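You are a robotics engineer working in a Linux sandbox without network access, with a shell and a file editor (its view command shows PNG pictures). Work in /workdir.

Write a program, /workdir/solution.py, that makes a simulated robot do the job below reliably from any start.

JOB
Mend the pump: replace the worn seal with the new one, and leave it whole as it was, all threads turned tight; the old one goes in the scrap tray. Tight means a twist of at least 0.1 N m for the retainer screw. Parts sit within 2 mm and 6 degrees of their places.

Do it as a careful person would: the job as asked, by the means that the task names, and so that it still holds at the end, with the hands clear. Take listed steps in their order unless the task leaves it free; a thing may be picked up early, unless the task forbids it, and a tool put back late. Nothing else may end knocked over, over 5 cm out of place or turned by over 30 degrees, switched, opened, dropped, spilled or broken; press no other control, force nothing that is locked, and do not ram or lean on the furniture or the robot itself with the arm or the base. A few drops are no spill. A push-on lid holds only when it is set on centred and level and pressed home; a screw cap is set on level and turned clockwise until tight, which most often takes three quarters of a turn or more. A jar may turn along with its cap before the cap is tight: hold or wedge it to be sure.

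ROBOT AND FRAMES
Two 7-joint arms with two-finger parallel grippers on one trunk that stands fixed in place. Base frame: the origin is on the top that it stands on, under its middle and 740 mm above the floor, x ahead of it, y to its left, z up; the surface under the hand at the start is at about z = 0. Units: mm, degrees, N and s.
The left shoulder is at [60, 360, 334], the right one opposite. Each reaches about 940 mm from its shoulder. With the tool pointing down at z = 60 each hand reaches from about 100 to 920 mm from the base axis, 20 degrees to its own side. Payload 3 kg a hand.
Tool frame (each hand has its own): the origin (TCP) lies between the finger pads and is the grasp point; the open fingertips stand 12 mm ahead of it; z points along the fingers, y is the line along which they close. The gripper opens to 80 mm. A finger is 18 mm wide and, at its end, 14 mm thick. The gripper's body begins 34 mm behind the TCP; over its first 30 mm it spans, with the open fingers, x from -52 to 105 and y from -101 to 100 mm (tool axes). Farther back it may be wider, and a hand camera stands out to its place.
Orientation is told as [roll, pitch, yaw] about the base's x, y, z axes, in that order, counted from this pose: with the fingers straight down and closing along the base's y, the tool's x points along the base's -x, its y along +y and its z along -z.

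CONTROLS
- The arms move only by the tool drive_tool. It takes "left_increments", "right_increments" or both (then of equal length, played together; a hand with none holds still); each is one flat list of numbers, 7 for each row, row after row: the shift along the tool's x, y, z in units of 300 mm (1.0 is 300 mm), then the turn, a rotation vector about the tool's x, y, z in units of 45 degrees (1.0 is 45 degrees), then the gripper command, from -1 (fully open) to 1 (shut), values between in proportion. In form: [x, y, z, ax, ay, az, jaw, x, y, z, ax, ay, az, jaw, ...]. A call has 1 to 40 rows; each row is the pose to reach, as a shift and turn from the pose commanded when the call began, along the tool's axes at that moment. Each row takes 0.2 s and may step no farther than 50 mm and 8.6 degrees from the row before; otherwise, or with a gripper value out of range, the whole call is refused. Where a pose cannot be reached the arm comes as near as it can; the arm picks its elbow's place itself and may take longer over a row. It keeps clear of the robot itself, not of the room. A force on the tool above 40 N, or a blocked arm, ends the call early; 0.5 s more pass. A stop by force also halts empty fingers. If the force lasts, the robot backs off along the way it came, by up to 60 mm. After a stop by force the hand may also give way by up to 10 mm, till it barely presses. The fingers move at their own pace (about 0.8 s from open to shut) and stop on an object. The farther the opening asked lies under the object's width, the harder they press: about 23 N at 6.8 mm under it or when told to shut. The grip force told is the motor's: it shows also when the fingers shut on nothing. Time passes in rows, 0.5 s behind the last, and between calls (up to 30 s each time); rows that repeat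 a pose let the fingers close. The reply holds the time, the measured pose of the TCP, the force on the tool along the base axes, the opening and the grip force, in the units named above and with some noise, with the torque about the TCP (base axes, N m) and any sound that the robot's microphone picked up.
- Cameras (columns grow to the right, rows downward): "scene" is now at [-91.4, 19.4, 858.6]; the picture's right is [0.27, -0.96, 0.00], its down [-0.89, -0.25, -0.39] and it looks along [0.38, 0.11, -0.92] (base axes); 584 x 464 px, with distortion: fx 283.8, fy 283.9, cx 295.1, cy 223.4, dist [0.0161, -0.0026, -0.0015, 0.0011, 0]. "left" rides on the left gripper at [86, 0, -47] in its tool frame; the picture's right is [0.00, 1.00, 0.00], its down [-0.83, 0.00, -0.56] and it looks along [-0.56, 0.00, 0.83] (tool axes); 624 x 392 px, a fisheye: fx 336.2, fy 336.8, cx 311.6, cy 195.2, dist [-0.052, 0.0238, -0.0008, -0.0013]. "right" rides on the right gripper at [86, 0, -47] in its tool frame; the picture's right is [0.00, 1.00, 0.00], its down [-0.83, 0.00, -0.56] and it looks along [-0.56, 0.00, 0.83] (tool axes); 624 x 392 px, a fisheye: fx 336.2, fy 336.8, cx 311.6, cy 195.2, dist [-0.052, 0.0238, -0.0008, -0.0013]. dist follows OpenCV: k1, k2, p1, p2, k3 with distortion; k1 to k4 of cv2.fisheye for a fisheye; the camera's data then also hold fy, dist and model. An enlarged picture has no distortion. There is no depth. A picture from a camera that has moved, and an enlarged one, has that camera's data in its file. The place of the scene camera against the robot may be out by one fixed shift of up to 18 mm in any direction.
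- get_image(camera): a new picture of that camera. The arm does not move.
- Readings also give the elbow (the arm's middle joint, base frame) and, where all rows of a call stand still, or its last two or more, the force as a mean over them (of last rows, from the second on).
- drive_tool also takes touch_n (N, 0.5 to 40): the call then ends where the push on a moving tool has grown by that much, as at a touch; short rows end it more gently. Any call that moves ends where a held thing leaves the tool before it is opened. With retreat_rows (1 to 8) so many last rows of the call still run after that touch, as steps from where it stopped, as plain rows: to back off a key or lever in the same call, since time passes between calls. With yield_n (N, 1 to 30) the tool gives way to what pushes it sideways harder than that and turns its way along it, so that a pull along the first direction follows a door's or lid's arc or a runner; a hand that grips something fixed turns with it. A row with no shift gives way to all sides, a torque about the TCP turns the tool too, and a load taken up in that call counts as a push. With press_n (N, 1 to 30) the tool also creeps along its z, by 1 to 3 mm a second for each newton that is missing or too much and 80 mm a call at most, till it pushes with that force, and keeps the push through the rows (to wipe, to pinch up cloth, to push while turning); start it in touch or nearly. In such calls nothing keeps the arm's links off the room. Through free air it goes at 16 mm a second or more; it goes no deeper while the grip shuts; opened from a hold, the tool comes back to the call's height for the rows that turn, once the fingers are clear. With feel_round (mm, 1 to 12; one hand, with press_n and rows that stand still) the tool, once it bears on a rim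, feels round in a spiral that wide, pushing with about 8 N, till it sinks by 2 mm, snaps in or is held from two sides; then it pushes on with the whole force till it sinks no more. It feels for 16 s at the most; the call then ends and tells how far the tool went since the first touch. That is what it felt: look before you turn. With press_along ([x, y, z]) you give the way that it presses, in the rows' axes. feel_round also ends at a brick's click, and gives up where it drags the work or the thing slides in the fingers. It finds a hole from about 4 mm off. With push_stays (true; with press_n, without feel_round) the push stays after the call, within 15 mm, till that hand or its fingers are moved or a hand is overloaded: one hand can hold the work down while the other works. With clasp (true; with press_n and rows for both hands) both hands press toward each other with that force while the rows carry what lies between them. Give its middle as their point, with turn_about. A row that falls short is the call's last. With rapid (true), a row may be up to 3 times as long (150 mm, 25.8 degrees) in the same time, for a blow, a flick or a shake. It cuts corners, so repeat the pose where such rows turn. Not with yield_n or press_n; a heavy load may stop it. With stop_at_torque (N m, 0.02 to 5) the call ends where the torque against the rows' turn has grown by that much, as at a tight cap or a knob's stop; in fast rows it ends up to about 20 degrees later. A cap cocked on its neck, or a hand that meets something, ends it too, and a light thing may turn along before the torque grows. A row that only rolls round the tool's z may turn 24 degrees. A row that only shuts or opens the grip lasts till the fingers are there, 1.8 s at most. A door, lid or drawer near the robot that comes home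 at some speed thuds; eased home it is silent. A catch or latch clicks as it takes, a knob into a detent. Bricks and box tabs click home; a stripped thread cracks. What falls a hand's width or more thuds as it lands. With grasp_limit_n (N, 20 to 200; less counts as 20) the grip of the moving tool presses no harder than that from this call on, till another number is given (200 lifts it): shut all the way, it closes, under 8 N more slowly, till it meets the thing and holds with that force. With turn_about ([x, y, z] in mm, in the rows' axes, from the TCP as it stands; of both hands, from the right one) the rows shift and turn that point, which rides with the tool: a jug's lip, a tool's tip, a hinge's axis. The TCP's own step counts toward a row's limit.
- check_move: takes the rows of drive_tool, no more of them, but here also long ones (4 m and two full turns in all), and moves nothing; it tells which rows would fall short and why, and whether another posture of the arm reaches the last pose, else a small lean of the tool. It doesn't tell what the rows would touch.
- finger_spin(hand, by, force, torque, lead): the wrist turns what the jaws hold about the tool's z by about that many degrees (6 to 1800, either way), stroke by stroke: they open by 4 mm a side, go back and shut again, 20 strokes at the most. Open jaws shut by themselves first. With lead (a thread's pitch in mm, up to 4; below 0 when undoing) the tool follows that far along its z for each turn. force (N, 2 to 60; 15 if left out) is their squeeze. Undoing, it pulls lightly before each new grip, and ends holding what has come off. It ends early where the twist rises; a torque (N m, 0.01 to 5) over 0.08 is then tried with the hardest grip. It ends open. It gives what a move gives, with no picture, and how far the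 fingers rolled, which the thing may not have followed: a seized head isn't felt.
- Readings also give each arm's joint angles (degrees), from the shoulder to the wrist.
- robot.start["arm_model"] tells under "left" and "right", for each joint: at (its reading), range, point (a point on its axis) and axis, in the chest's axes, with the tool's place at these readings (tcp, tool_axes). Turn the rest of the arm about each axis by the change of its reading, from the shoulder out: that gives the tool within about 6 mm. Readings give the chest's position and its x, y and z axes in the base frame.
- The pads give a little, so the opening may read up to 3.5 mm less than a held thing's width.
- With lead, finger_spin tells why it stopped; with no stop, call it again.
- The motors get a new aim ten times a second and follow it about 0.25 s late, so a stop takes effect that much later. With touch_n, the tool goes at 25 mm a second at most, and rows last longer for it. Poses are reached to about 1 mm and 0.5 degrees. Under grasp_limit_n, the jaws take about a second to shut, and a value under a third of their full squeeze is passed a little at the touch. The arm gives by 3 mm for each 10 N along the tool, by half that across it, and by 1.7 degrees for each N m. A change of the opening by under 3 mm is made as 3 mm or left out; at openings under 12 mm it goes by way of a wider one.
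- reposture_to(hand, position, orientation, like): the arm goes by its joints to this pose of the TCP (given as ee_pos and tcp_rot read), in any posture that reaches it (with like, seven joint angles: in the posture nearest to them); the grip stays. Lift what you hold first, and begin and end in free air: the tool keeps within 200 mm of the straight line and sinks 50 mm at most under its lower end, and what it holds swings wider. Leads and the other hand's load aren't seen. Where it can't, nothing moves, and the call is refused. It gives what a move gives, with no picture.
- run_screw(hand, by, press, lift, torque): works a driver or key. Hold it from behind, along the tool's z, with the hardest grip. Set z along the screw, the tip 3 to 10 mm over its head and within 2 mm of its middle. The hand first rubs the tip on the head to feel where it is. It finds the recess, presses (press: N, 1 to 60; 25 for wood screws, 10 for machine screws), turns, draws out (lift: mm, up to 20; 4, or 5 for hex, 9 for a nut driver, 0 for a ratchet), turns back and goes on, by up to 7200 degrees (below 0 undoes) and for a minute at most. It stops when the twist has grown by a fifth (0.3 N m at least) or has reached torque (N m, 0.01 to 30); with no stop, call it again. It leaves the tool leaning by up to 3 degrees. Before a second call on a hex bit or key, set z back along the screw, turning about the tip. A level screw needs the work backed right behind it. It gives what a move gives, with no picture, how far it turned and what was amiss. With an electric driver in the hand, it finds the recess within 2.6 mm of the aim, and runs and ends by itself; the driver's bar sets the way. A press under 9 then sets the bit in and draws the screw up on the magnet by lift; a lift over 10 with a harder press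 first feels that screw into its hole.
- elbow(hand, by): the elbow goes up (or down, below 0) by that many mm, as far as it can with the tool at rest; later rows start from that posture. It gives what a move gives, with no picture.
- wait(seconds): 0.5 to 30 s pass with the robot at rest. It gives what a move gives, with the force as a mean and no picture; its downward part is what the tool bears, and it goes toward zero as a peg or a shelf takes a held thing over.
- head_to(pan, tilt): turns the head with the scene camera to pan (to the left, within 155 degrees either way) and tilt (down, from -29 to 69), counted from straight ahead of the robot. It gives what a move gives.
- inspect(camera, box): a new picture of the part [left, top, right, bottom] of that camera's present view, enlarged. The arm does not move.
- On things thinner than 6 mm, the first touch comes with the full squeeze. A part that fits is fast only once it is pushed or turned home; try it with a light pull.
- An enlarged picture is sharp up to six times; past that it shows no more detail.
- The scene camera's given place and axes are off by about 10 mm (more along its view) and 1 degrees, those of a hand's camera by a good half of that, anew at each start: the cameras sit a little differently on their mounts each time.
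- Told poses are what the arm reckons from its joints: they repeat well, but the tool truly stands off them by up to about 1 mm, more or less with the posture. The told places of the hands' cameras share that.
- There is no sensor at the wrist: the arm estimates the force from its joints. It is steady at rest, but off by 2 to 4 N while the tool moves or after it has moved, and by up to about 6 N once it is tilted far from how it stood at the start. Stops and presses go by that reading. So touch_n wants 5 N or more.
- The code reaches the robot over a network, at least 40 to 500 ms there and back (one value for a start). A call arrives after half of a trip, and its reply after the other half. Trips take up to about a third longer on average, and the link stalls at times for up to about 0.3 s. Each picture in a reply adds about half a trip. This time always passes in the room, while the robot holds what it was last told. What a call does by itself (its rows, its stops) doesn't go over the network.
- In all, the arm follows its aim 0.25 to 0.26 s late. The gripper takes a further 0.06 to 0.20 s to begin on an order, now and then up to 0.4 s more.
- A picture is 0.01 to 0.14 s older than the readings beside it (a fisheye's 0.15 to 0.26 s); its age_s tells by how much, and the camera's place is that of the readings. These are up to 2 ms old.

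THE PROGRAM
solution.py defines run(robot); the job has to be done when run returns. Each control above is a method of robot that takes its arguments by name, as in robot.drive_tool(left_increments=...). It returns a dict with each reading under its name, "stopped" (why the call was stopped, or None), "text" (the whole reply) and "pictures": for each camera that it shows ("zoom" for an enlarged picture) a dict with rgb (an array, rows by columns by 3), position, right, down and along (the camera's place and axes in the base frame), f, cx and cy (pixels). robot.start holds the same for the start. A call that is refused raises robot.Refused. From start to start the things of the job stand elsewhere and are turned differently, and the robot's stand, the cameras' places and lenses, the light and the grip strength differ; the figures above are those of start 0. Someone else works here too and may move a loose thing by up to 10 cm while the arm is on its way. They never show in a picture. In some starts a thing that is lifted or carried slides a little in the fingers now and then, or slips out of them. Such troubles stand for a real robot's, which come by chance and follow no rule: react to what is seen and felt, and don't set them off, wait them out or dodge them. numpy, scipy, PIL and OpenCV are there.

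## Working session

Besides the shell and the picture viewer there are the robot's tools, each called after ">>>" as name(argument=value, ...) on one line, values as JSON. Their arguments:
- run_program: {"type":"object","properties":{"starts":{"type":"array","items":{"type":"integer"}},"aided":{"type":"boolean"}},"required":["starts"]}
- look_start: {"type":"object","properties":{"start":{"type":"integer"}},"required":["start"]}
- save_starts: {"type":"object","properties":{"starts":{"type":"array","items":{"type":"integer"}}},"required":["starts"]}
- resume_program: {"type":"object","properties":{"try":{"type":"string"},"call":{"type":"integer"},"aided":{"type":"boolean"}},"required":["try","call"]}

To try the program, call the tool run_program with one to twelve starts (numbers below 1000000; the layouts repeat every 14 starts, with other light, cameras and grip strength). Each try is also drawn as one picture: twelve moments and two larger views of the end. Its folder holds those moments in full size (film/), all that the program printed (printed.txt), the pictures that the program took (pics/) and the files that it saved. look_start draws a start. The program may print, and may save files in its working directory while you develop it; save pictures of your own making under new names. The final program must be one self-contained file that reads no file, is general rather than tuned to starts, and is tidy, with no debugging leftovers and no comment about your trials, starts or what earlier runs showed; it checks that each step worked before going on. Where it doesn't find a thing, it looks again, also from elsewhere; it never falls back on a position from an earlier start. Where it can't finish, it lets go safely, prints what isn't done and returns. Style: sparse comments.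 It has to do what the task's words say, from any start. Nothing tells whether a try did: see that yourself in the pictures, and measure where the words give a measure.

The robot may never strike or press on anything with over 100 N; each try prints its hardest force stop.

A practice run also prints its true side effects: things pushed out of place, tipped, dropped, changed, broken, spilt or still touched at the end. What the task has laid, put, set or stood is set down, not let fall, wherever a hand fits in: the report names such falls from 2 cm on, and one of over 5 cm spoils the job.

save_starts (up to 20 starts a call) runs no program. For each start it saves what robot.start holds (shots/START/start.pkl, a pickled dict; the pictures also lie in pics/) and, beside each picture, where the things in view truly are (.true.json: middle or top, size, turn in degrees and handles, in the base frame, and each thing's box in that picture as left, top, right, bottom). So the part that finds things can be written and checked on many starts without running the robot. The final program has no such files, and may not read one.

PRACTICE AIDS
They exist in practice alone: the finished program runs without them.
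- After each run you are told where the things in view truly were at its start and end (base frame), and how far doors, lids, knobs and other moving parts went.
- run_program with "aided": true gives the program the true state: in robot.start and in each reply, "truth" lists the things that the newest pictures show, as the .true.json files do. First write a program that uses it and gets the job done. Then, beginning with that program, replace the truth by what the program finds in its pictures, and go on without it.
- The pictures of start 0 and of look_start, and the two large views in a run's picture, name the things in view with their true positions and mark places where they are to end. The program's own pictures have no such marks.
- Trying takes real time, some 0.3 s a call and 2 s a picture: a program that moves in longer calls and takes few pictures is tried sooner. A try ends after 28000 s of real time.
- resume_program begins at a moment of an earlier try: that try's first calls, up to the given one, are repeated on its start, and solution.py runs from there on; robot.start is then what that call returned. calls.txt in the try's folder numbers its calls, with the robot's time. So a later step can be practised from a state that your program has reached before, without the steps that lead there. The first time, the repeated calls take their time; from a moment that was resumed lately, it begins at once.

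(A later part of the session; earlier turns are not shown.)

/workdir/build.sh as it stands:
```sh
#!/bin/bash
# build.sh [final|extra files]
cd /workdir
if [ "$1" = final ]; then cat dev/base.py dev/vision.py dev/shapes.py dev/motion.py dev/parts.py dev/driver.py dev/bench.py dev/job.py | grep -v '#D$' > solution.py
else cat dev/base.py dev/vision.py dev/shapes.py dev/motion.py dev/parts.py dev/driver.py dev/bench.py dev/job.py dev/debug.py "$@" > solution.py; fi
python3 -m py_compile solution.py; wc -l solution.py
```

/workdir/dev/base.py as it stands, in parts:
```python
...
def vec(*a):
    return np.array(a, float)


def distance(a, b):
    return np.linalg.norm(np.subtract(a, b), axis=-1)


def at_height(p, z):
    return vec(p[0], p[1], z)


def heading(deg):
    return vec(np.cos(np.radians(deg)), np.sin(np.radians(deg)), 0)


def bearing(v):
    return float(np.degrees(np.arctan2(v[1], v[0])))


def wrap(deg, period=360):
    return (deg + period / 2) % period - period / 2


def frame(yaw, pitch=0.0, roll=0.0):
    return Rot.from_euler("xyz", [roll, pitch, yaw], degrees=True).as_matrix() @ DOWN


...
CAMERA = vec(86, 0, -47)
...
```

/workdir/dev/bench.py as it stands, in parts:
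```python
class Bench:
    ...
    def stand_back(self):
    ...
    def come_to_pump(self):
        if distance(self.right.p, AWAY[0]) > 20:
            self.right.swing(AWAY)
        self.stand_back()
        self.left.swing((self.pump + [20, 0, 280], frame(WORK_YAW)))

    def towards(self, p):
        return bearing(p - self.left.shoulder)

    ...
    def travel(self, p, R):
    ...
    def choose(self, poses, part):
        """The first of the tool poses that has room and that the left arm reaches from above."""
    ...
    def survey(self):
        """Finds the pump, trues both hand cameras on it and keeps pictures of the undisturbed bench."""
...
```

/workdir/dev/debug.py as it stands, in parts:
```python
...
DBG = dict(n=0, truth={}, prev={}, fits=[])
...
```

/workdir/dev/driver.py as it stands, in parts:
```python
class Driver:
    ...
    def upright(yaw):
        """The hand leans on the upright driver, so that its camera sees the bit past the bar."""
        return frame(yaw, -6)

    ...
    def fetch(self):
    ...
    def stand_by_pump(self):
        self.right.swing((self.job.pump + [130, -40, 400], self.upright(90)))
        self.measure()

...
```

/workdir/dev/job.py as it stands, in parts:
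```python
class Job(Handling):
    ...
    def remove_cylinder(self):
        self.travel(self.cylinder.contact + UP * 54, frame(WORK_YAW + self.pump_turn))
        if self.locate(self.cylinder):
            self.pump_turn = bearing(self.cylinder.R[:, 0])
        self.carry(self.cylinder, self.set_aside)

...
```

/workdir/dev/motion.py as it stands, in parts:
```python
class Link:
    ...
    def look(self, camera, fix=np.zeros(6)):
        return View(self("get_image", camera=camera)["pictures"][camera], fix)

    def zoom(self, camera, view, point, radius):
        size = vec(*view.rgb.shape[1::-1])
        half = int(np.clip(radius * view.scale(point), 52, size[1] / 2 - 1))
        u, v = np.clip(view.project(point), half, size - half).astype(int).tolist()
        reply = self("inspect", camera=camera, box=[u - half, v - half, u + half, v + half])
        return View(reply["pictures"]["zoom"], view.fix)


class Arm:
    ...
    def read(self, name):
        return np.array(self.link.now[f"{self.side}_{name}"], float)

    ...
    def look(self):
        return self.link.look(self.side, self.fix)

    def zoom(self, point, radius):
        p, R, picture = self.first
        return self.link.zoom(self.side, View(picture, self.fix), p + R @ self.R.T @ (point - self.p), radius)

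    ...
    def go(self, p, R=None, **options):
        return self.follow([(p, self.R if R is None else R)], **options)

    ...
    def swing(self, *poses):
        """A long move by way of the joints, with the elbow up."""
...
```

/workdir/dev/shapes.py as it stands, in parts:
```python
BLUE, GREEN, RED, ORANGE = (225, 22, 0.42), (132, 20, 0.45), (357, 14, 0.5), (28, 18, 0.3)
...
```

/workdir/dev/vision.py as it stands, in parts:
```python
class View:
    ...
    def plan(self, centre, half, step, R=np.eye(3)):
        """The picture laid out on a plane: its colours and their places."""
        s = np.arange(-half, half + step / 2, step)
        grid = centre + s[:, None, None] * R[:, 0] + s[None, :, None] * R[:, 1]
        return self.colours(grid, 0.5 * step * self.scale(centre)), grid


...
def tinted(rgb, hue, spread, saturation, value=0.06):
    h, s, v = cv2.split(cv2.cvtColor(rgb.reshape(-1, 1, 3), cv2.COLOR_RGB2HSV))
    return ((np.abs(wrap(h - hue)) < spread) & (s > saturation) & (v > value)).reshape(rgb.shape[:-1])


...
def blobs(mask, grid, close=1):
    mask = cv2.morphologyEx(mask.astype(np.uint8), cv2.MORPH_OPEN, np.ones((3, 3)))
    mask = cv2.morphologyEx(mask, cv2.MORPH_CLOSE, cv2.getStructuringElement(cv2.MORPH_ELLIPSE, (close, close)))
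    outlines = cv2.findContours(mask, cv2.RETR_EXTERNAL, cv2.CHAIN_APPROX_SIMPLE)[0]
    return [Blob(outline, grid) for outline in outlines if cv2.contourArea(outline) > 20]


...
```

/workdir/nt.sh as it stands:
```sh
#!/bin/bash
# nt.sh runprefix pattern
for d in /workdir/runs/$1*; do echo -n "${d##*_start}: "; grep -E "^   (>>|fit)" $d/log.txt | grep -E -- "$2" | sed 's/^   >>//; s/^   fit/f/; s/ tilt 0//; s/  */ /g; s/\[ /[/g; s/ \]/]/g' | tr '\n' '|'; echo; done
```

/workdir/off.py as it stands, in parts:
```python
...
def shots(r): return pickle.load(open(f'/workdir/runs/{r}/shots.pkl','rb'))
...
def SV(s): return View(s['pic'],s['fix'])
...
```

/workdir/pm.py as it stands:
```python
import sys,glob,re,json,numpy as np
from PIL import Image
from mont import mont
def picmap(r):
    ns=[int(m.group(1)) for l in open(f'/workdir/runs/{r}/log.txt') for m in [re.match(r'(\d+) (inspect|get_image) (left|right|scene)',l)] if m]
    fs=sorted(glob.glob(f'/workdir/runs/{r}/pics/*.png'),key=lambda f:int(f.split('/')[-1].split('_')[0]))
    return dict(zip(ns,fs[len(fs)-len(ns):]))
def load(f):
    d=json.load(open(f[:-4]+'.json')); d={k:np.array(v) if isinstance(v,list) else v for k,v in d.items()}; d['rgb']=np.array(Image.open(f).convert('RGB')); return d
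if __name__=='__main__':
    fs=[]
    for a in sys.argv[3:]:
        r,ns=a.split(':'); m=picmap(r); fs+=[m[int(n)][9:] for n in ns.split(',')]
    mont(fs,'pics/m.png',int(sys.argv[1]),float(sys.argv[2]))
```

```bash
cd /workdir; ./nt.sh 024 'head|screw ' | sed 's/\[[^]]*\]//g; s/([^)]*)//g; s/  */ /g' | cut -c1-250; cat > dev/e8.py <<'E'


# practice harness: lets the driver fall, then takes pictures of it
def _run(robot):
    job=Job(robot); job.survey(); job.remove_cylinder(); d=job.driver; job.stand_back(); d.fetch()
    r=np.random.default_rng(int(abs(robot.start["pictures"]["scene"]["position"][0]*1000)))
    d.stand_by_pump()
    p=[job.pump+[130,-40,400],vec(390,-60,532),job.pump+[80,100,450],job.pump+[0,0,380],vec(400,-250,400),vec(240,170,400)][int(r.integers(6))]
    job.right.swing((p,d.upright(r.uniform(40,150)))); job.right.opening=80
    with suppress(Trouble): job.right.go(p+heading(r.uniform(0,360))*40,step=r.uniform(5,25))
    job.link("wait",seconds=2); job.come_to_pump(); S=[]
    for p,R,b in job.overviews:
        job.travel(p,R); v=job.left.look(); S.append(dict(tag="over",pic=v.picture,before=b.picture,fix=v.fix,truth=dict(DBG["truth"])))
    t=DBG["truth"]["electric cross screwdriver"]; print(t, DBG["truth"].get("electric cross screwdriver shaft")); near=vec(*t["centre"])
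    frames=[frame(job.towards(near)+turn,25) for turn in (250,200,300,70)]
    for side in (55,-55):
        eye=near+heading(job.towards(near)+20)*side
        with suppress(Trouble):
            job.travel(*job.choose([(at_height(eye-R@CAMERA,300),R) for R in frames],job.cylinder))
            v=job.left.zoom(near,140); S.append(dict(tag="pair",pic=v.picture,fix=v.fix,truth=dict(DBG["truth"])))
    pickle.dump(S,open("shots.pkl","wb"))
E
./build.sh dev/e8.py
```

```text
15: 76 head 150.0|82 screw -2.8 155.9 |87 head 155.4|183 screw in True|209 head 156.0|216 screw -2.4 149.7 |221 head 150.2|
19: 76 head 150.1|82 screw -2.6 155.8 |87 head 156.5|
21: 79 head 149.8|85 screw -3.0 155.8 |90 head 155.9|234 screw in True|260 head 155.7|267 screw -2.5 149.7 |272 head 149.9|
22: 79 head 149.9|85 screw -2.7 155.8 |90 head 154.5|184 screw in True|210 head 157.0|216 screw -2.6 150.3 |221 head 151.5|
24: 76 head 150.0|82 screw -2.6 155.9 |87 head 154.6|181 screw in True|207 head 157.1|214 screw -1.8 149.8 |219 head 151.4|
27: 78 head 149.9|84 screw -0.1 155.8 |89 head 154.6|195 screw in True|221 head 155.6|227 screw -1.8 149.6 |232 head 149.7|
28: 78 head 149.6|84 screw -2.6 156.2 |89 head 154.6|185 screw in True|211 head 156.5|217 screw -1.7 150.2 |222 head 150.8|
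31: 76 head 150.4|82 screw -2.9 155.9 |87 head 155.1|181 screw in True|207 head 157.4|213 screw -2.8 149.8 |218 head 151.7|
32: 78 head 150.3|84 screw -2.5 156.3 |89 head 155.5|192 screw in True|218 head 156.3|225 screw -2.6 150.0 |230 head 150.4|
34: 78 head 150.1|84 screw -2.8 155.7 |89 head 155.2|196 screw in True|222 head 157.1|228 screw -2.2 149.6 |233 head 151.3|
53: 
58: 74 head 149.8|80 screw -0.1 156.2 |85 head 156.0|206 screw in True|232 head 157.3|238 screw 0.2 149.7 |243 head 151.7|
1497 solution.py
```

>>> run_program(starts=[0,1,2,3,4,5,6,7], aided=true)

```text
start 0: the program ran to its end; ended at 194 s after 101 calls; force stops 0; side effects: none; picture: runs/027_start0/film.png
truly, at the start (base frame, mm): new seal middle [250.0, -260.0, 20.0], turned -90.0 degrees; finned cylinder middle [190.0, -40.0, 134.0], turned -90.0 degrees; cup seal leaflet middle [483.0, 404.0, 133.0], turned -93.0 degrees; electric cross screwdriver middle [211.0, 390.0, 159.0], turned -90.0 degrees
truly, at the end (base frame, mm): new seal middle [250.0, -260.0, 20.0], turned -90.0 degrees; seal retainer middle [190.0, -40.0, 139.0], turned -90.0 degrees; finned cylinder middle [431.0, -169.0, 24.0], turned -90.0 degrees; retainer screw middle [190.0, -40.0, 137.0], turned -90.0 degrees; worn seal middle [190.0, -40.0, 134.0], turned -90.0 degrees; scrap tray top [250.0, 600.0, 4.0], turned -180.0 degrees; electric cross screwdriver shaft middle [463.0, -229.0, 21.0], turned to 0.0 degrees (shut 0.0, open 360.0); way bar (green end pushed in: it drives in; red: o middle [511.0, -207.0, 21.0], slid to -5.0 (shut -5.0, open 5.0); electric cross screwdriver middle [561.0, -195.0, 21.0], turned -5.0 degrees; returned twin pump middle [182.0, 20.0, 120.0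], turned -90.0 degrees; cross screwdriver middle [159.0, -224.0, 15.0], turned -97.0 degrees
truly, parts that move: way bar (green end pushed in: it drives in; red: o slides from -5 (shut) to 5 (open) mm: -5 at the start, -5 to -5 on the way, -5 at the end; electric cross screwdriver shaft turns from 0 (shut) to 360 (open) degrees: -0 at the start, -0 to -0 on the way, 0 at the end
{'name': 'electric cross screwdriver', 'centre': [561.0, -195.0, 21.0], 'size': [42.0, 42.0, 134.0], 'yaw': -5.0, 'tilt': 90, 'foot_top_z': [0.0, 42.0]} {'name': 'electric cross screwdriver shaft', 'centre': [463.0, -229.0, 21.0], 'moves': 'turns', 'axis': [0.94, 0.33, 0.0], 'pivot': [416.0, -245.0, 21.0], 'now': 0.0, 'shut_open': [0.0, 360.0]}

start 1: the program ran to its end; ended at 171 s after 100 calls; force stops 0; side effects: none; picture: runs/027_start1/film.png
truly, at the start (base frame, mm): new seal middle [250.0, -260.0, 20.0], turned -90.0 degrees; finned cylinder middle [190.0, -40.0, 134.0], turned -90.0 degrees; scrap tray top [250.0, 600.0, 4.0], turned -180.0 degrees; cup seal leaflet middle [497.0, 444.0, 133.0], turned -79.0 degrees; electric cross screwdriver middle [211.0, 390.0, 159.0], turned -90.0 degrees
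truly, at the end (base frame, mm): new seal middle [250.0, -260.0, 20.0], turned -90.0 degrees; seal retainer middle [190.0, -40.0, 139.0], turned -90.0 degrees; finned cylinder middle [415.0, -169.0, 24.0], turned -92.0 degrees; retainer screw middle [190.0, -40.0, 137.0], turned -90.0 degrees; worn seal middle [190.0, -40.0, 134.0], turned -90.0 degrees; electric cross screwdriver middle [497.0, -173.0, 21.0], turned 109.0 degrees; way bar (green end pushed in: it drives in; red: o middle [493.0, -122.0, 21.0], slid to -5.0 (shut -5.0, open 5.0); electric cross screwdriver shaft middle [498.0, -69.0, 21.0], turned to -0.0 degrees (shut 0.0, open 360.0); returned twin pump middle [181.0, 20.0, 120.0], turned -90.0 degrees; cross screwdriver middle [132.0, -203.0, 15.0], turned -65.0 degrees
truly, parts that move: way bar (green end pushed in: it drives in; red: o slides from -5 (shut) to 5 (open) mm: -5 at the start, -5 to -5 on the way, -5 at the end; electric cross screwdriver shaft turns from 0 (shut) to 360 (open) degrees: -0 at the start, -0 to -0 on the way, -0 at the end
{'name': 'electric cross screwdriver', 'centre': [497.0, -173.0, 21.0], 'size': [42.0, 42.0, 134.0], 'yaw': 109.0, 'tilt': 90, 'foot_top_z': [0.0, 42.0]} {'name': 'electric cross screwdriver shaft', 'centre': [498.0, -69.0, 21.0], 'moves': 'turns', 'axis': [-0.01, -1.0, 0.0], 'pivot': [498.0, -20.0, 21.0], 'now': -0.0, 'shut_open': [0.0, 360.0]}

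start 2: the program ran to its end; ended at 181 s after 95 calls; force stops 0; side effects: none; picture: runs/027_start2/film.png
truly, at the start (base frame, mm): new seal middle [250.0, -310.0, 20.0], turned -90.0 degrees; finned cylinder middle [190.0, -90.0, 134.0], turned -90.0 degrees; scrap tray top [250.0, 550.0, 4.0], turned -180.0 degrees; cup seal leaflet middle [473.0, 410.0, 133.0], turned -89.0 degrees; electric cross screwdriver middle [211.0, 340.0, 159.0], turned -90.0 degrees; tool block middle [210.0, 340.0, 35.0], turned -90.0 degrees
truly, at the end (base frame, mm): new seal middle [216.0, -280.0, 7.0], turned -9.0 degrees; seal retainer middle [190.0, -90.0, 139.0], turned -90.0 degrees; finned cylinder middle [430.0, -221.0, 24.0], turned -90.0 degrees; retainer screw middle [190.0, -90.0, 137.0], turned -90.0 degrees; worn seal middle [190.0, -90.0, 134.0], turned -90.0 degrees; returned twin pump middle [181.0, -30.0, 120.0], turned -90.0 degrees; cross screwdriver middle [163.0, -285.0, 15.0], turned -90.0 degrees; electric cross screwdriver middle [266.0, -375.0, 23.0], turned 90.0 degrees; way bar (green end pushed in: it drives in; red: o middle [313.0, -393.0, 22.0], slid to -5.0 (shut -5.0, open 5.0); electric cross screwdriver shaft middle [366.0, -403.0, 21.0], turned to 0.0 degrees (shut 0.0, open 360.0)
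truly, parts that move: way bar (green end pushed in: it drives in; red: o slides from -5 (shut) to 5 (open) mm: -5 at the start, -5 to -5 on the way, -5 at the end; electric cross screwdriver shaft turns from 0 (shut) to 360 (open) degrees: -0 at the start, -0 to -0 on the way, 0 at the end
{'name': 'electric cross screwdriver', 'centre': [266.0, -375.0, 23.0], 'size': [42.0, 42.0, 134.0], 'yaw': 90.0, 'tilt': 89, 'foot_top_z': [-1.0, 47.0]} {'name': 'electric cross screwdriver shaft', 'centre': [366.0, -403.0, 21.0], 'moves': 'turns', 'axis': [-0.96, 0.28, 0.02], 'pivot': [413.0, -417.0, 20.0], 'now': 0.0, 'shut_open': [0.0, 360.0]}

start 3: the program ran to its end; ended at 188 s after 106 calls; force stops 0; side effects: none; picture: runs/027_start3/film.png
truly, at the start (base frame, mm): new seal middle [250.0, -260.0, 20.0], turned -90.0 degrees; finned cylinder middle [190.0, -40.0, 134.0], turned -90.0 degrees; scrap tray top [250.0, 600.0, 4.0], turned -180.0 degrees; cup seal leaflet middle [492.0, 430.0, 133.0], turned -96.0 degrees; electric cross screwdriver middle [211.0, 390.0, 159.0], turned -90.0 degrees; way bar (green end pushed in: it drives in; red: o middle [216.0, 390.0, 108.0], slid to -5.0 (shut -5.0, open 5.0)
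truly, at the end (base frame, mm): new seal middle [250.0, -260.0, 20.0], turned -90.0 degrees; seal retainer middle [190.0, -40.0, 139.0], turned -90.0 degrees; finned cylinder middle [430.0, -170.0, 24.0], turned -90.0 degrees; retainer screw middle [190.0, -40.0, 137.0], turned -90.0 degrees; worn seal middle [190.0, -40.0, 134.0], turned -90.0 degrees; scrap tray top [250.0, 600.0, 4.0], turned -180.0 degrees; way bar (green end pushed in: it drives in; red: o middle [294.0, 254.0, 26.0], slid to 5.0 (shut -5.0, open 5.0); electric cross screwdriver shaft middle [304.0, 202.0, 21.0], turned to 0.0 degrees (shut 0.0, open 360.0); electric cross screwdriver middle [283.0, 303.0, 21.0], turned 12.0 degrees; tool block middle [209.0, 389.0, 35.0], turned -91.0 degrees; returned twin pump middle [181.0, 20.0, 120.0], turned -90.0 degrees; cup seal leaflet middle [492.0, 430.0, 133.0], turned -96.0 degrees
truly, parts that move: way bar (green end pushed in: it drives in; red: o slides from -5 (shut) to 5 (open) mm: -5 at the start, -5 to 5 on the way, 5 at the end; electric cross screwdriver shaft turns from 0 (shut) to 360 (open) degrees: -0 at the start, -0 to -0 on the way, 0 at the end
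{'name': 'electric cross screwdriver', 'centre': [283.0, 303.0, 21.0], 'size': [42.0, 42.0, 134.0], 'yaw': 12.0, 'tilt': 90, 'foot_top_z': [0.0, 42.0]} {'name': 'electric cross screwdriver shaft', 'centre': [304.0, 202.0, 21.0], 'moves': 'turns', 'axis': [-0.2, 0.98, 0.0], 'pivot': [314.0, 153.0, 21.0], 'now': 0.0, 'shut_open': [0.0, 360.0]}

start 4: the program ran to its end; ended at 177 s after 103 calls; force stops 0; side effects: none; picture: runs/027_start4/film.png
truly, at the start (base frame, mm): new seal middle [250.0, -260.0, 20.0], turned -90.0 degrees; finned cylinder middle [190.0, -40.0, 134.0], turned -90.0 degrees; scrap tray top [250.0, 600.0, 4.0], turned -180.0 degrees; cup seal leaflet middle [514.0, 377.0, 133.0], turned -100.0 degrees; electric cross screwdriver middle [211.0, 390.0, 159.0], turned -90.0 degrees; way bar (green end pushed in: it drives in; red: o middle [216.0, 390.0, 108.0], slid to -5.0 (shut -5.0, open 5.0); electric cross screwdriver shaft middle [210.0, 390.0, 55.0], turned to -0.0 degrees (shut 0.0, open 360.0); tool block middle [210.0, 390.0, 35.0], turned -90.0 degrees
truly, at the end (base frame, mm): new seal middle [250.0, -260.0, 20.0], turned -90.0 degrees; seal retainer middle [190.0, -40.0, 139.0], turned -90.0 degrees; finned cylinder middle [430.0, -171.0, 24.0], turned -90.0 degrees; retainer screw middle [190.0, -40.0, 137.0], turned -90.0 degrees; worn seal middle [190.0, -40.0, 134.0], turned -90.0 degrees; scrap tray top [250.0, 600.0, 4.0], turned -180.0 degrees; electric cross screwdriver shaft middle [106.0, -94.0, 26.0], turned to 0.0 degrees (shut 0.0, open 360.0); way bar (green end pushed in: it drives in; red: o middle [157.0, -112.0, 24.0], slid to -4.8 (shut -5.0, open 5.0); returned twin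 pump middle [181.0, 20.0, 120.0], turned -90.0 degrees; electric cross screwdriver middle [202.0, -133.0, 30.0], turned -111.0 degrees; cross screwdriver middle [159.0, -241.0, 15.0], turned -85.0 degrees
truly, parts that move: way bar (green end pushed in: it drives in; red: o slides from -5 (shut) to 5 (open) mm: -5 at the start, -5 to -4.8 on the way, -4.8 at the end; electric cross screwdriver shaft turns from 0 (shut) to 360 (open) degrees: -0 at the start, -0 to -0 on the way, 0 at the end
{'name': 'electric cross screwdriver', 'centre': [202.0, -133.0, 30.0], 'size': [42.0, 42.0, 134.0], 'yaw': -111.0, 'tilt': 88, 'foot_top_z': [-2.0, 61.0]} {'name': 'electric cross screwdriver shaft', 'centre': [106.0, -94.0, 26.0], 'moves': 'turns', 'axis': [0.93, -0.38, 0.03], 'pivot': [61.0, -76.0, 24.0], 'now': 0.0, 'shut_open': [0.0, 360.0]}

start 5: the program ran to its end; ended at 188 s after 101 calls; force stops 0; side effects: none; picture: runs/027_start5/film.png
truly, at the start (base frame, mm): new seal middle [250.0, -260.0, 20.0], turned -90.0 degrees; finned cylinder middle [190.0, -40.0, 134.0], turned -90.0 degrees; scrap tray top [250.0, 600.0, 4.0], turned -180.0 degrees; cup seal leaflet middle [574.0, 384.0, 133.0], turned -91.0 degrees; electric cross screwdriver middle [211.0, 390.0, 159.0], turned -90.0 degrees; way bar (green end pushed in: it drives in; red: o middle [216.0, 390.0, 108.0], slid to -5.0 (shut -5.0, open 5.0); electric cross screwdriver shaft middle [210.0, 390.0, 55.0], turned to -0.0 degrees (shut 0.0, open 360.0)
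truly, at the end (base frame, mm): new seal middle [250.0, -260.0, 20.0], turned -90.0 degrees; seal retainer middle [190.0, -40.0, 139.0], turned -90.0 degrees; finned cylinder middle [430.0, -170.0, 24.0], turned -90.0 degrees; retainer screw middle [190.0, -40.0, 137.0], turned -90.0 degrees; worn seal middle [190.0, -40.0, 134.0], turned -90.0 degrees; scrap tray top [250.0, 600.0, 4.0], turned -180.0 degrees; electric cross screwdriver shaft middle [447.0, -108.0, 21.0], turned to 0.0 degrees (shut 0.0, open 360.0); way bar (green end pushed in: it drives in; red: o middle [499.0, -121.0, 21.0], slid to -5.0 (shut -5.0, open 5.0); electric cross screwdriver middle [549.0, -123.0, 21.0], turned 175.0 degrees; returned twin pump middle [181.0, 20.0, 120.0], turned -90.0 degrees
truly, parts that move: way bar (green end pushed in: it drives in; red: o slides from -5 (shut) to 5 (open) mm: -5 at the start, -5 to -5 on the way, -5 at the end; electric cross screwdriver shaft turns from 0 (shut) to 360 (open) degrees: -0 at the start, -0 to -0 on the way, 0 at the end
{'name': 'electric cross screwdriver', 'centre': [549.0, -123.0, 21.0], 'size': [42.0, 42.0, 134.0], 'yaw': 175.0, 'tilt': 90, 'foot_top_z': [0.0, 42.0]} {'name': 'electric cross screwdriver shaft', 'centre': [447.0, -108.0, 21.0], 'moves': 'turns', 'axis': [0.99, -0.15, 0.0], 'pivot': [398.0, -101.0, 21.0], 'now': 0.0, 'shut_open': [0.0, 360.0]}

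start 6: the program ran to its end; ended at 202 s after 101 calls; force stops 0; side effects: none; picture: runs/027_start6/film.png
truly, at the start (base frame, mm): new seal middle [250.0, -260.0, 20.0], turned -90.0 degrees; finned cylinder middle [190.0, -40.0, 134.0], turned -90.0 degrees; scrap tray top [250.0, 600.0, 4.0], turned -180.0 degrees; cup seal leaflet middle [478.0, 365.0, 133.0], turned -103.0 degrees; electric cross screwdriver middle [211.0, 390.0, 159.0], turned -90.0 degrees; way bar (green end pushed in: it drives in; red: o middle [216.0, 390.0, 108.0], slid to -5.0 (shut -5.0, open 5.0); tool block middle [210.0, 390.0, 35.0], turned -90.0 degrees
truly, at the end (base frame, mm): new seal middle [250.0, -260.0, 20.0], turned -90.0 degrees; seal retainer middle [190.0, -40.0, 139.0], turned -90.0 degrees; finned cylinder middle [422.0, -184.0, 24.0], turned -92.0 degrees; retainer screw middle [190.0, -40.0, 137.0], turned -90.0 degrees; worn seal middle [190.0, -40.0, 134.0], turned -90.0 degrees; way bar (green end pushed in: it drives in; red: o middle [454.0, -110.0, 21.0], slid to 5.0 (shut -5.0, open 5.0); electric cross screwdriver shaft middle [437.0, -59.0, 21.0], turned to 0.0 degrees (shut 0.0, open 360.0); electric cross screwdriver middle [480.0, -154.0, 21.0], turned -65.0 degrees; returned twin pump middle [181.0, 20.0, 120.0], turned -90.0 degrees; cross screwdriver middle [133.0, -209.0, 15.0], turned -101.0 degrees
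truly, parts that move: way bar (green end pushed in: it drives in; red: o slides from -5 (shut) to 5 (open) mm: -5 at the start, -5 to 5 on the way, 5 at the end; electric cross screwdriver shaft turns from 0 (shut) to 360 (open) degrees: -0 at the start, -0 to -0 on the way, 0 at the end
{'name': 'electric cross screwdriver', 'centre': [480.0, -154.0, 21.0], 'size': [42.0, 42.0, 134.0], 'yaw': -65.0, 'tilt': 90, 'foot_top_z': [0.0, 42.0]} {'name': 'electric cross screwdriver shaft', 'centre': [437.0, -59.0, 21.0], 'moves': 'turns', 'axis': [0.42, -0.91, 0.0], 'pivot': [416.0, -15.0, 21.0], 'now': 0.0, 'shut_open': [0.0, 360.0]}

start 7: the program ran to its end; ended at 189 s after 103 calls; force stops 0; side effects: none; picture: runs/027_start7/film.png
truly, at the start (base frame, mm): new seal middle [250.0, -260.0, 20.0], turned -90.0 degrees; finned cylinder middle [190.0, -40.0, 134.0], turned -90.0 degrees; scrap tray top [250.0, 600.0, 4.0], turned -180.0 degrees; cup seal leaflet middle [454.0, 336.0, 133.0], turned -80.0 degrees
truly, at the end (base frame, mm): new seal middle [324.0, -291.0, 21.0], turned -65.0 degrees; seal retainer middle [190.0, -40.0, 139.0], turned -90.0 degrees; finned cylinder middle [432.0, -171.0, 24.0], turned -89.0 degrees; retainer screw middle [190.0, -40.0, 137.0], turned -90.0 degrees; worn seal middle [190.0, -40.0, 134.0], turned -90.0 degrees; scrap tray top [250.0, 600.0, 4.0], turned -180.0 degrees; way bar (green end pushed in: it drives in; red: o middle [343.0, -158.0, 21.0], slid to 5.0 (shut -5.0, open 5.0); electric cross screwdriver middle [357.0, -206.0, 21.0], turned -60.0 degrees; electric cross screwdriver shaft middle [338.0, -104.0, 21.0], turned to -0.0 degrees (shut 0.0, open 360.0); returned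 twin pump middle [181.0, 20.0, 120.0], turned -90.0 degrees; cross screwdriver middle [93.0, -195.0, 15.0], turned -69.0 degrees
truly, parts that move: way bar (green end pushed in: it drives in; red: o slides from -5 (shut) to 5 (open) mm: -5 at the start, -5 to 5 on the way, 5 at the end; electric cross screwdriver shaft turns from 0 (shut) to 360 (open) degrees: -0 at the start, -0 to -0 on the way, -0 at the end
{'name': 'electric cross screwdriver', 'centre': [357.0, -206.0, 21.0], 'size': [42.0, 42.0, 134.0], 'yaw': -60.0, 'tilt': 90, 'foot_top_z': [0.0, 42.0]} {'name': 'electric cross screwdriver shaft', 'centre': [338.0, -104.0, 21.0], 'moves': 'turns', 'axis': [0.18, -0.98, 0.0], 'pivot': [329.0, -56.0, 21.0], 'now': -0.0, 'shut_open': [0.0, 360.0]}
```

```bash
cd /workdir; python3 - <<E
exec(open('off.py').read())
from PIL import Image
ims=[]
for r in range(8):
    S=[s for s in shots(f'027_start{r}') if s['tag']=='pair']; print(r,len(S))
    s=S[0] if S else shots(f'027_start{r}')[0]
    ims.append(cv2.resize(s['pic']['rgb'],(440,440)))
Image.fromarray(np.vstack([np.hstack(ims[:4]),np.hstack(ims[4:])])).save('pics/m.png')
E
```

```text
0 2
1 2
2 0
3 2
4 2
5 2
6 2
7 2
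```

View /workdir/pics/m.png

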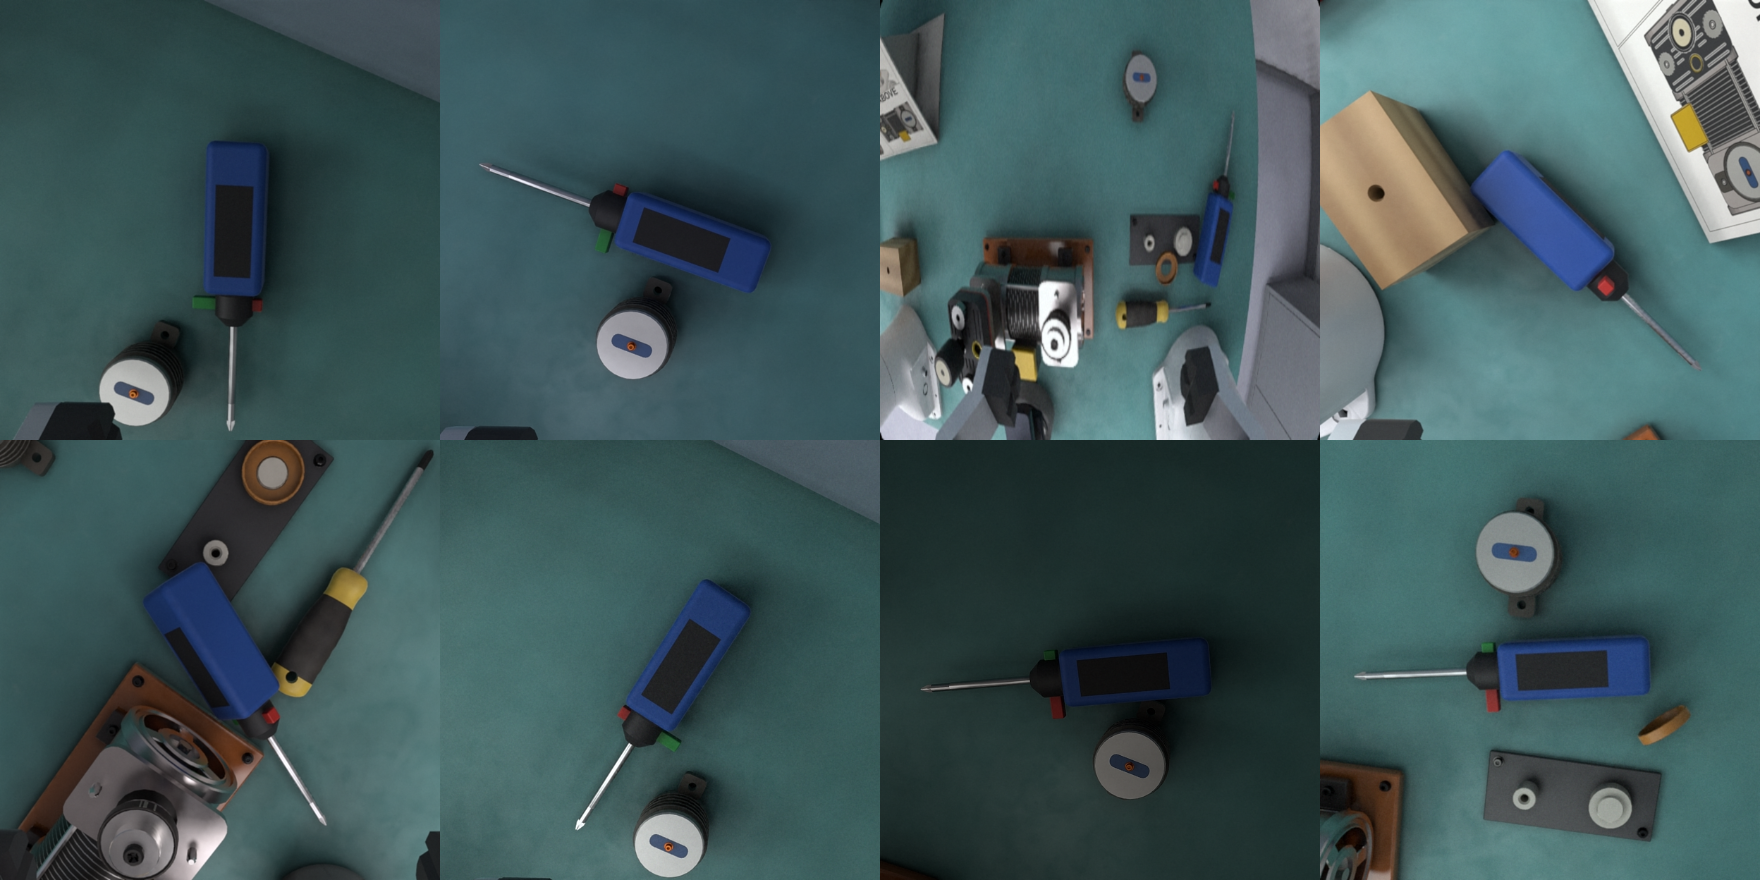

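```bash
cd /workdir; python3 - <<'E'
exec(open('off.py').read())
def find_handle(view, near, half):
    rgb, grid = view.plan(near, half, 1.0)
    bar = grid[tinted(rgb, *RED) | tinted(rgb, *GREEN)]
    for blob in blobs(tinted(rgb, *BLUE), grid, 7):
        if 100 < blob.length < 160 and 36 < blob.width < 90:
            ends = [np.sum(distance(bar, blob.centre + blob.along * side) < 30) for side in (62, -62)]
            print('   ',round(blob.length),round(blob.width),ends,end=' ')
            return blob.centre, blob.along * (1 if ends[0] > ends[1] else -1)
for r in range(8):
    S=shots(f'027_start{r}'); t=S[-1]['truth']['electric cross screwdriver shaft']; ax=vec(*t['axis']); c=vec(*t['pivot'])+ax*164
    for s in S:
        v=SV(s); near=at_height(c if s['tag']=='pair' else v.eye,38)
        h=find_handle(v,near,120 if s['tag']=='pair' else 450)
        print(r,s['tag'],h and ((h[0]-c)[:2],round(float((h[0]-c)@ax),1),round(wrap(bearing(-h[1])-bearing(ax)),1)))
E
```

```text
0 over None
    122 51 [np.int64(254), np.int64(0)] 0 over (array([-5.2,  6.7]), -2.7, -5.5)
    110 46 [np.int64(210), np.int64(0)] 0 pair (array([ 2.1, -0.6]), 1.8, -0.4)
    110 45 [np.int64(203), np.int64(0)] 0 pair (array([1. , 0.4]), 1.1, -0.4)
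    113 58 [np.int64(183), np.int64(0)] 1 over (array([-7.6,  2.4]), -2.3, 4.2)
    105 67 [np.int64(154), np.int64(0)] 1 over (array([-10. ,   7.9]), -7.8, -5.1)
    111 46 [np.int64(200), np.int64(0)] 1 pair (array([-0.5, -0.2]), 0.2, 0.4)
    109 46 [np.int64(200), np.int64(0)] 1 pair (array([-3.4,  1.1]), -1.0, 0.6)
    112 65 [np.int64(0), np.int64(194)] 2 over (array([0.5, 8.4]), 2.1, 1.1)
    113 62 [np.int64(0), np.int64(99)] 2 over (array([-4.8,  8.1]), 7.1, 4.0)
    116 48 [np.int64(0), np.int64(109)] 3 over (array([  4.1, -20.7]), -21.1, 0.3)
3 over None
    110 47 [np.int64(0), np.int64(110)] 3 pair (array([0.8, 1.5]), 1.3, 0.2)
    110 47 [np.int64(0), np.int64(126)] 3 pair (array([0.8, 0.4]), 0.2, -1.0)
    119 59 [np.int64(104), np.int64(0)] 4 over (array([3.1, 1.6]), 2.5, 1.2)
    115 57 [np.int64(136), np.int64(0)] 4 over (array([ 0.5, -0.5]), 0.9, 0.9)
    114 54 [np.int64(112), np.int64(0)] 4 pair (array([-1. , -1.5]), -0.1, 1.0)
    115 56 [np.int64(156), np.int64(0)] 4 pair (array([1. , 1.8]), 0.5, 0.2)
5 over None
    122 46 [np.int64(289), np.int64(0)] 5 over (array([-1.3, -3.2]), -0.8, 0.9)
    110 44 [np.int64(196), np.int64(0)] 5 pair (array([ 4.5, -1.8]), 4.8, 0.4)
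    111 44 [np.int64(204), np.int64(0)] 5 pair (array([ 4.2, -1.4]), 4.3, 0.2)
    115 51 [np.int64(245), np.int64(0)] 6 over (array([-2. ,  2.8]), -3.4, -0.9)
    114 60 [np.int64(281), np.int64(0)] 6 over (array([-3.6, -1.1]), -0.5, 2.7)
    110 45 [np.int64(213), np.int64(0)] 6 pair (array([2.1, 0.5]), 0.4, 0.3)
    110 44 [np.int64(207), np.int64(0)] 6 pair (array([1.5, 0.5]), 0.2, 0.4)
    114 45 [np.int64(175), np.int64(0)] 7 over (array([ 4.2, -0.8]), 1.5, -0.1)
    115 51 [np.int64(190), np.int64(0)] 7 over (array([ 0.1, -3.5]), 3.5, 1.8)
    110 45 [np.int64(193), np.int64(0)] 7 pair (array([ 3.7, -2.7]), 3.3, 0.3)
    110 44 [np.int64(192), np.int64(0)] 7 pair (array([ 2.4, -2. ]), 2.4, 0.3)
```

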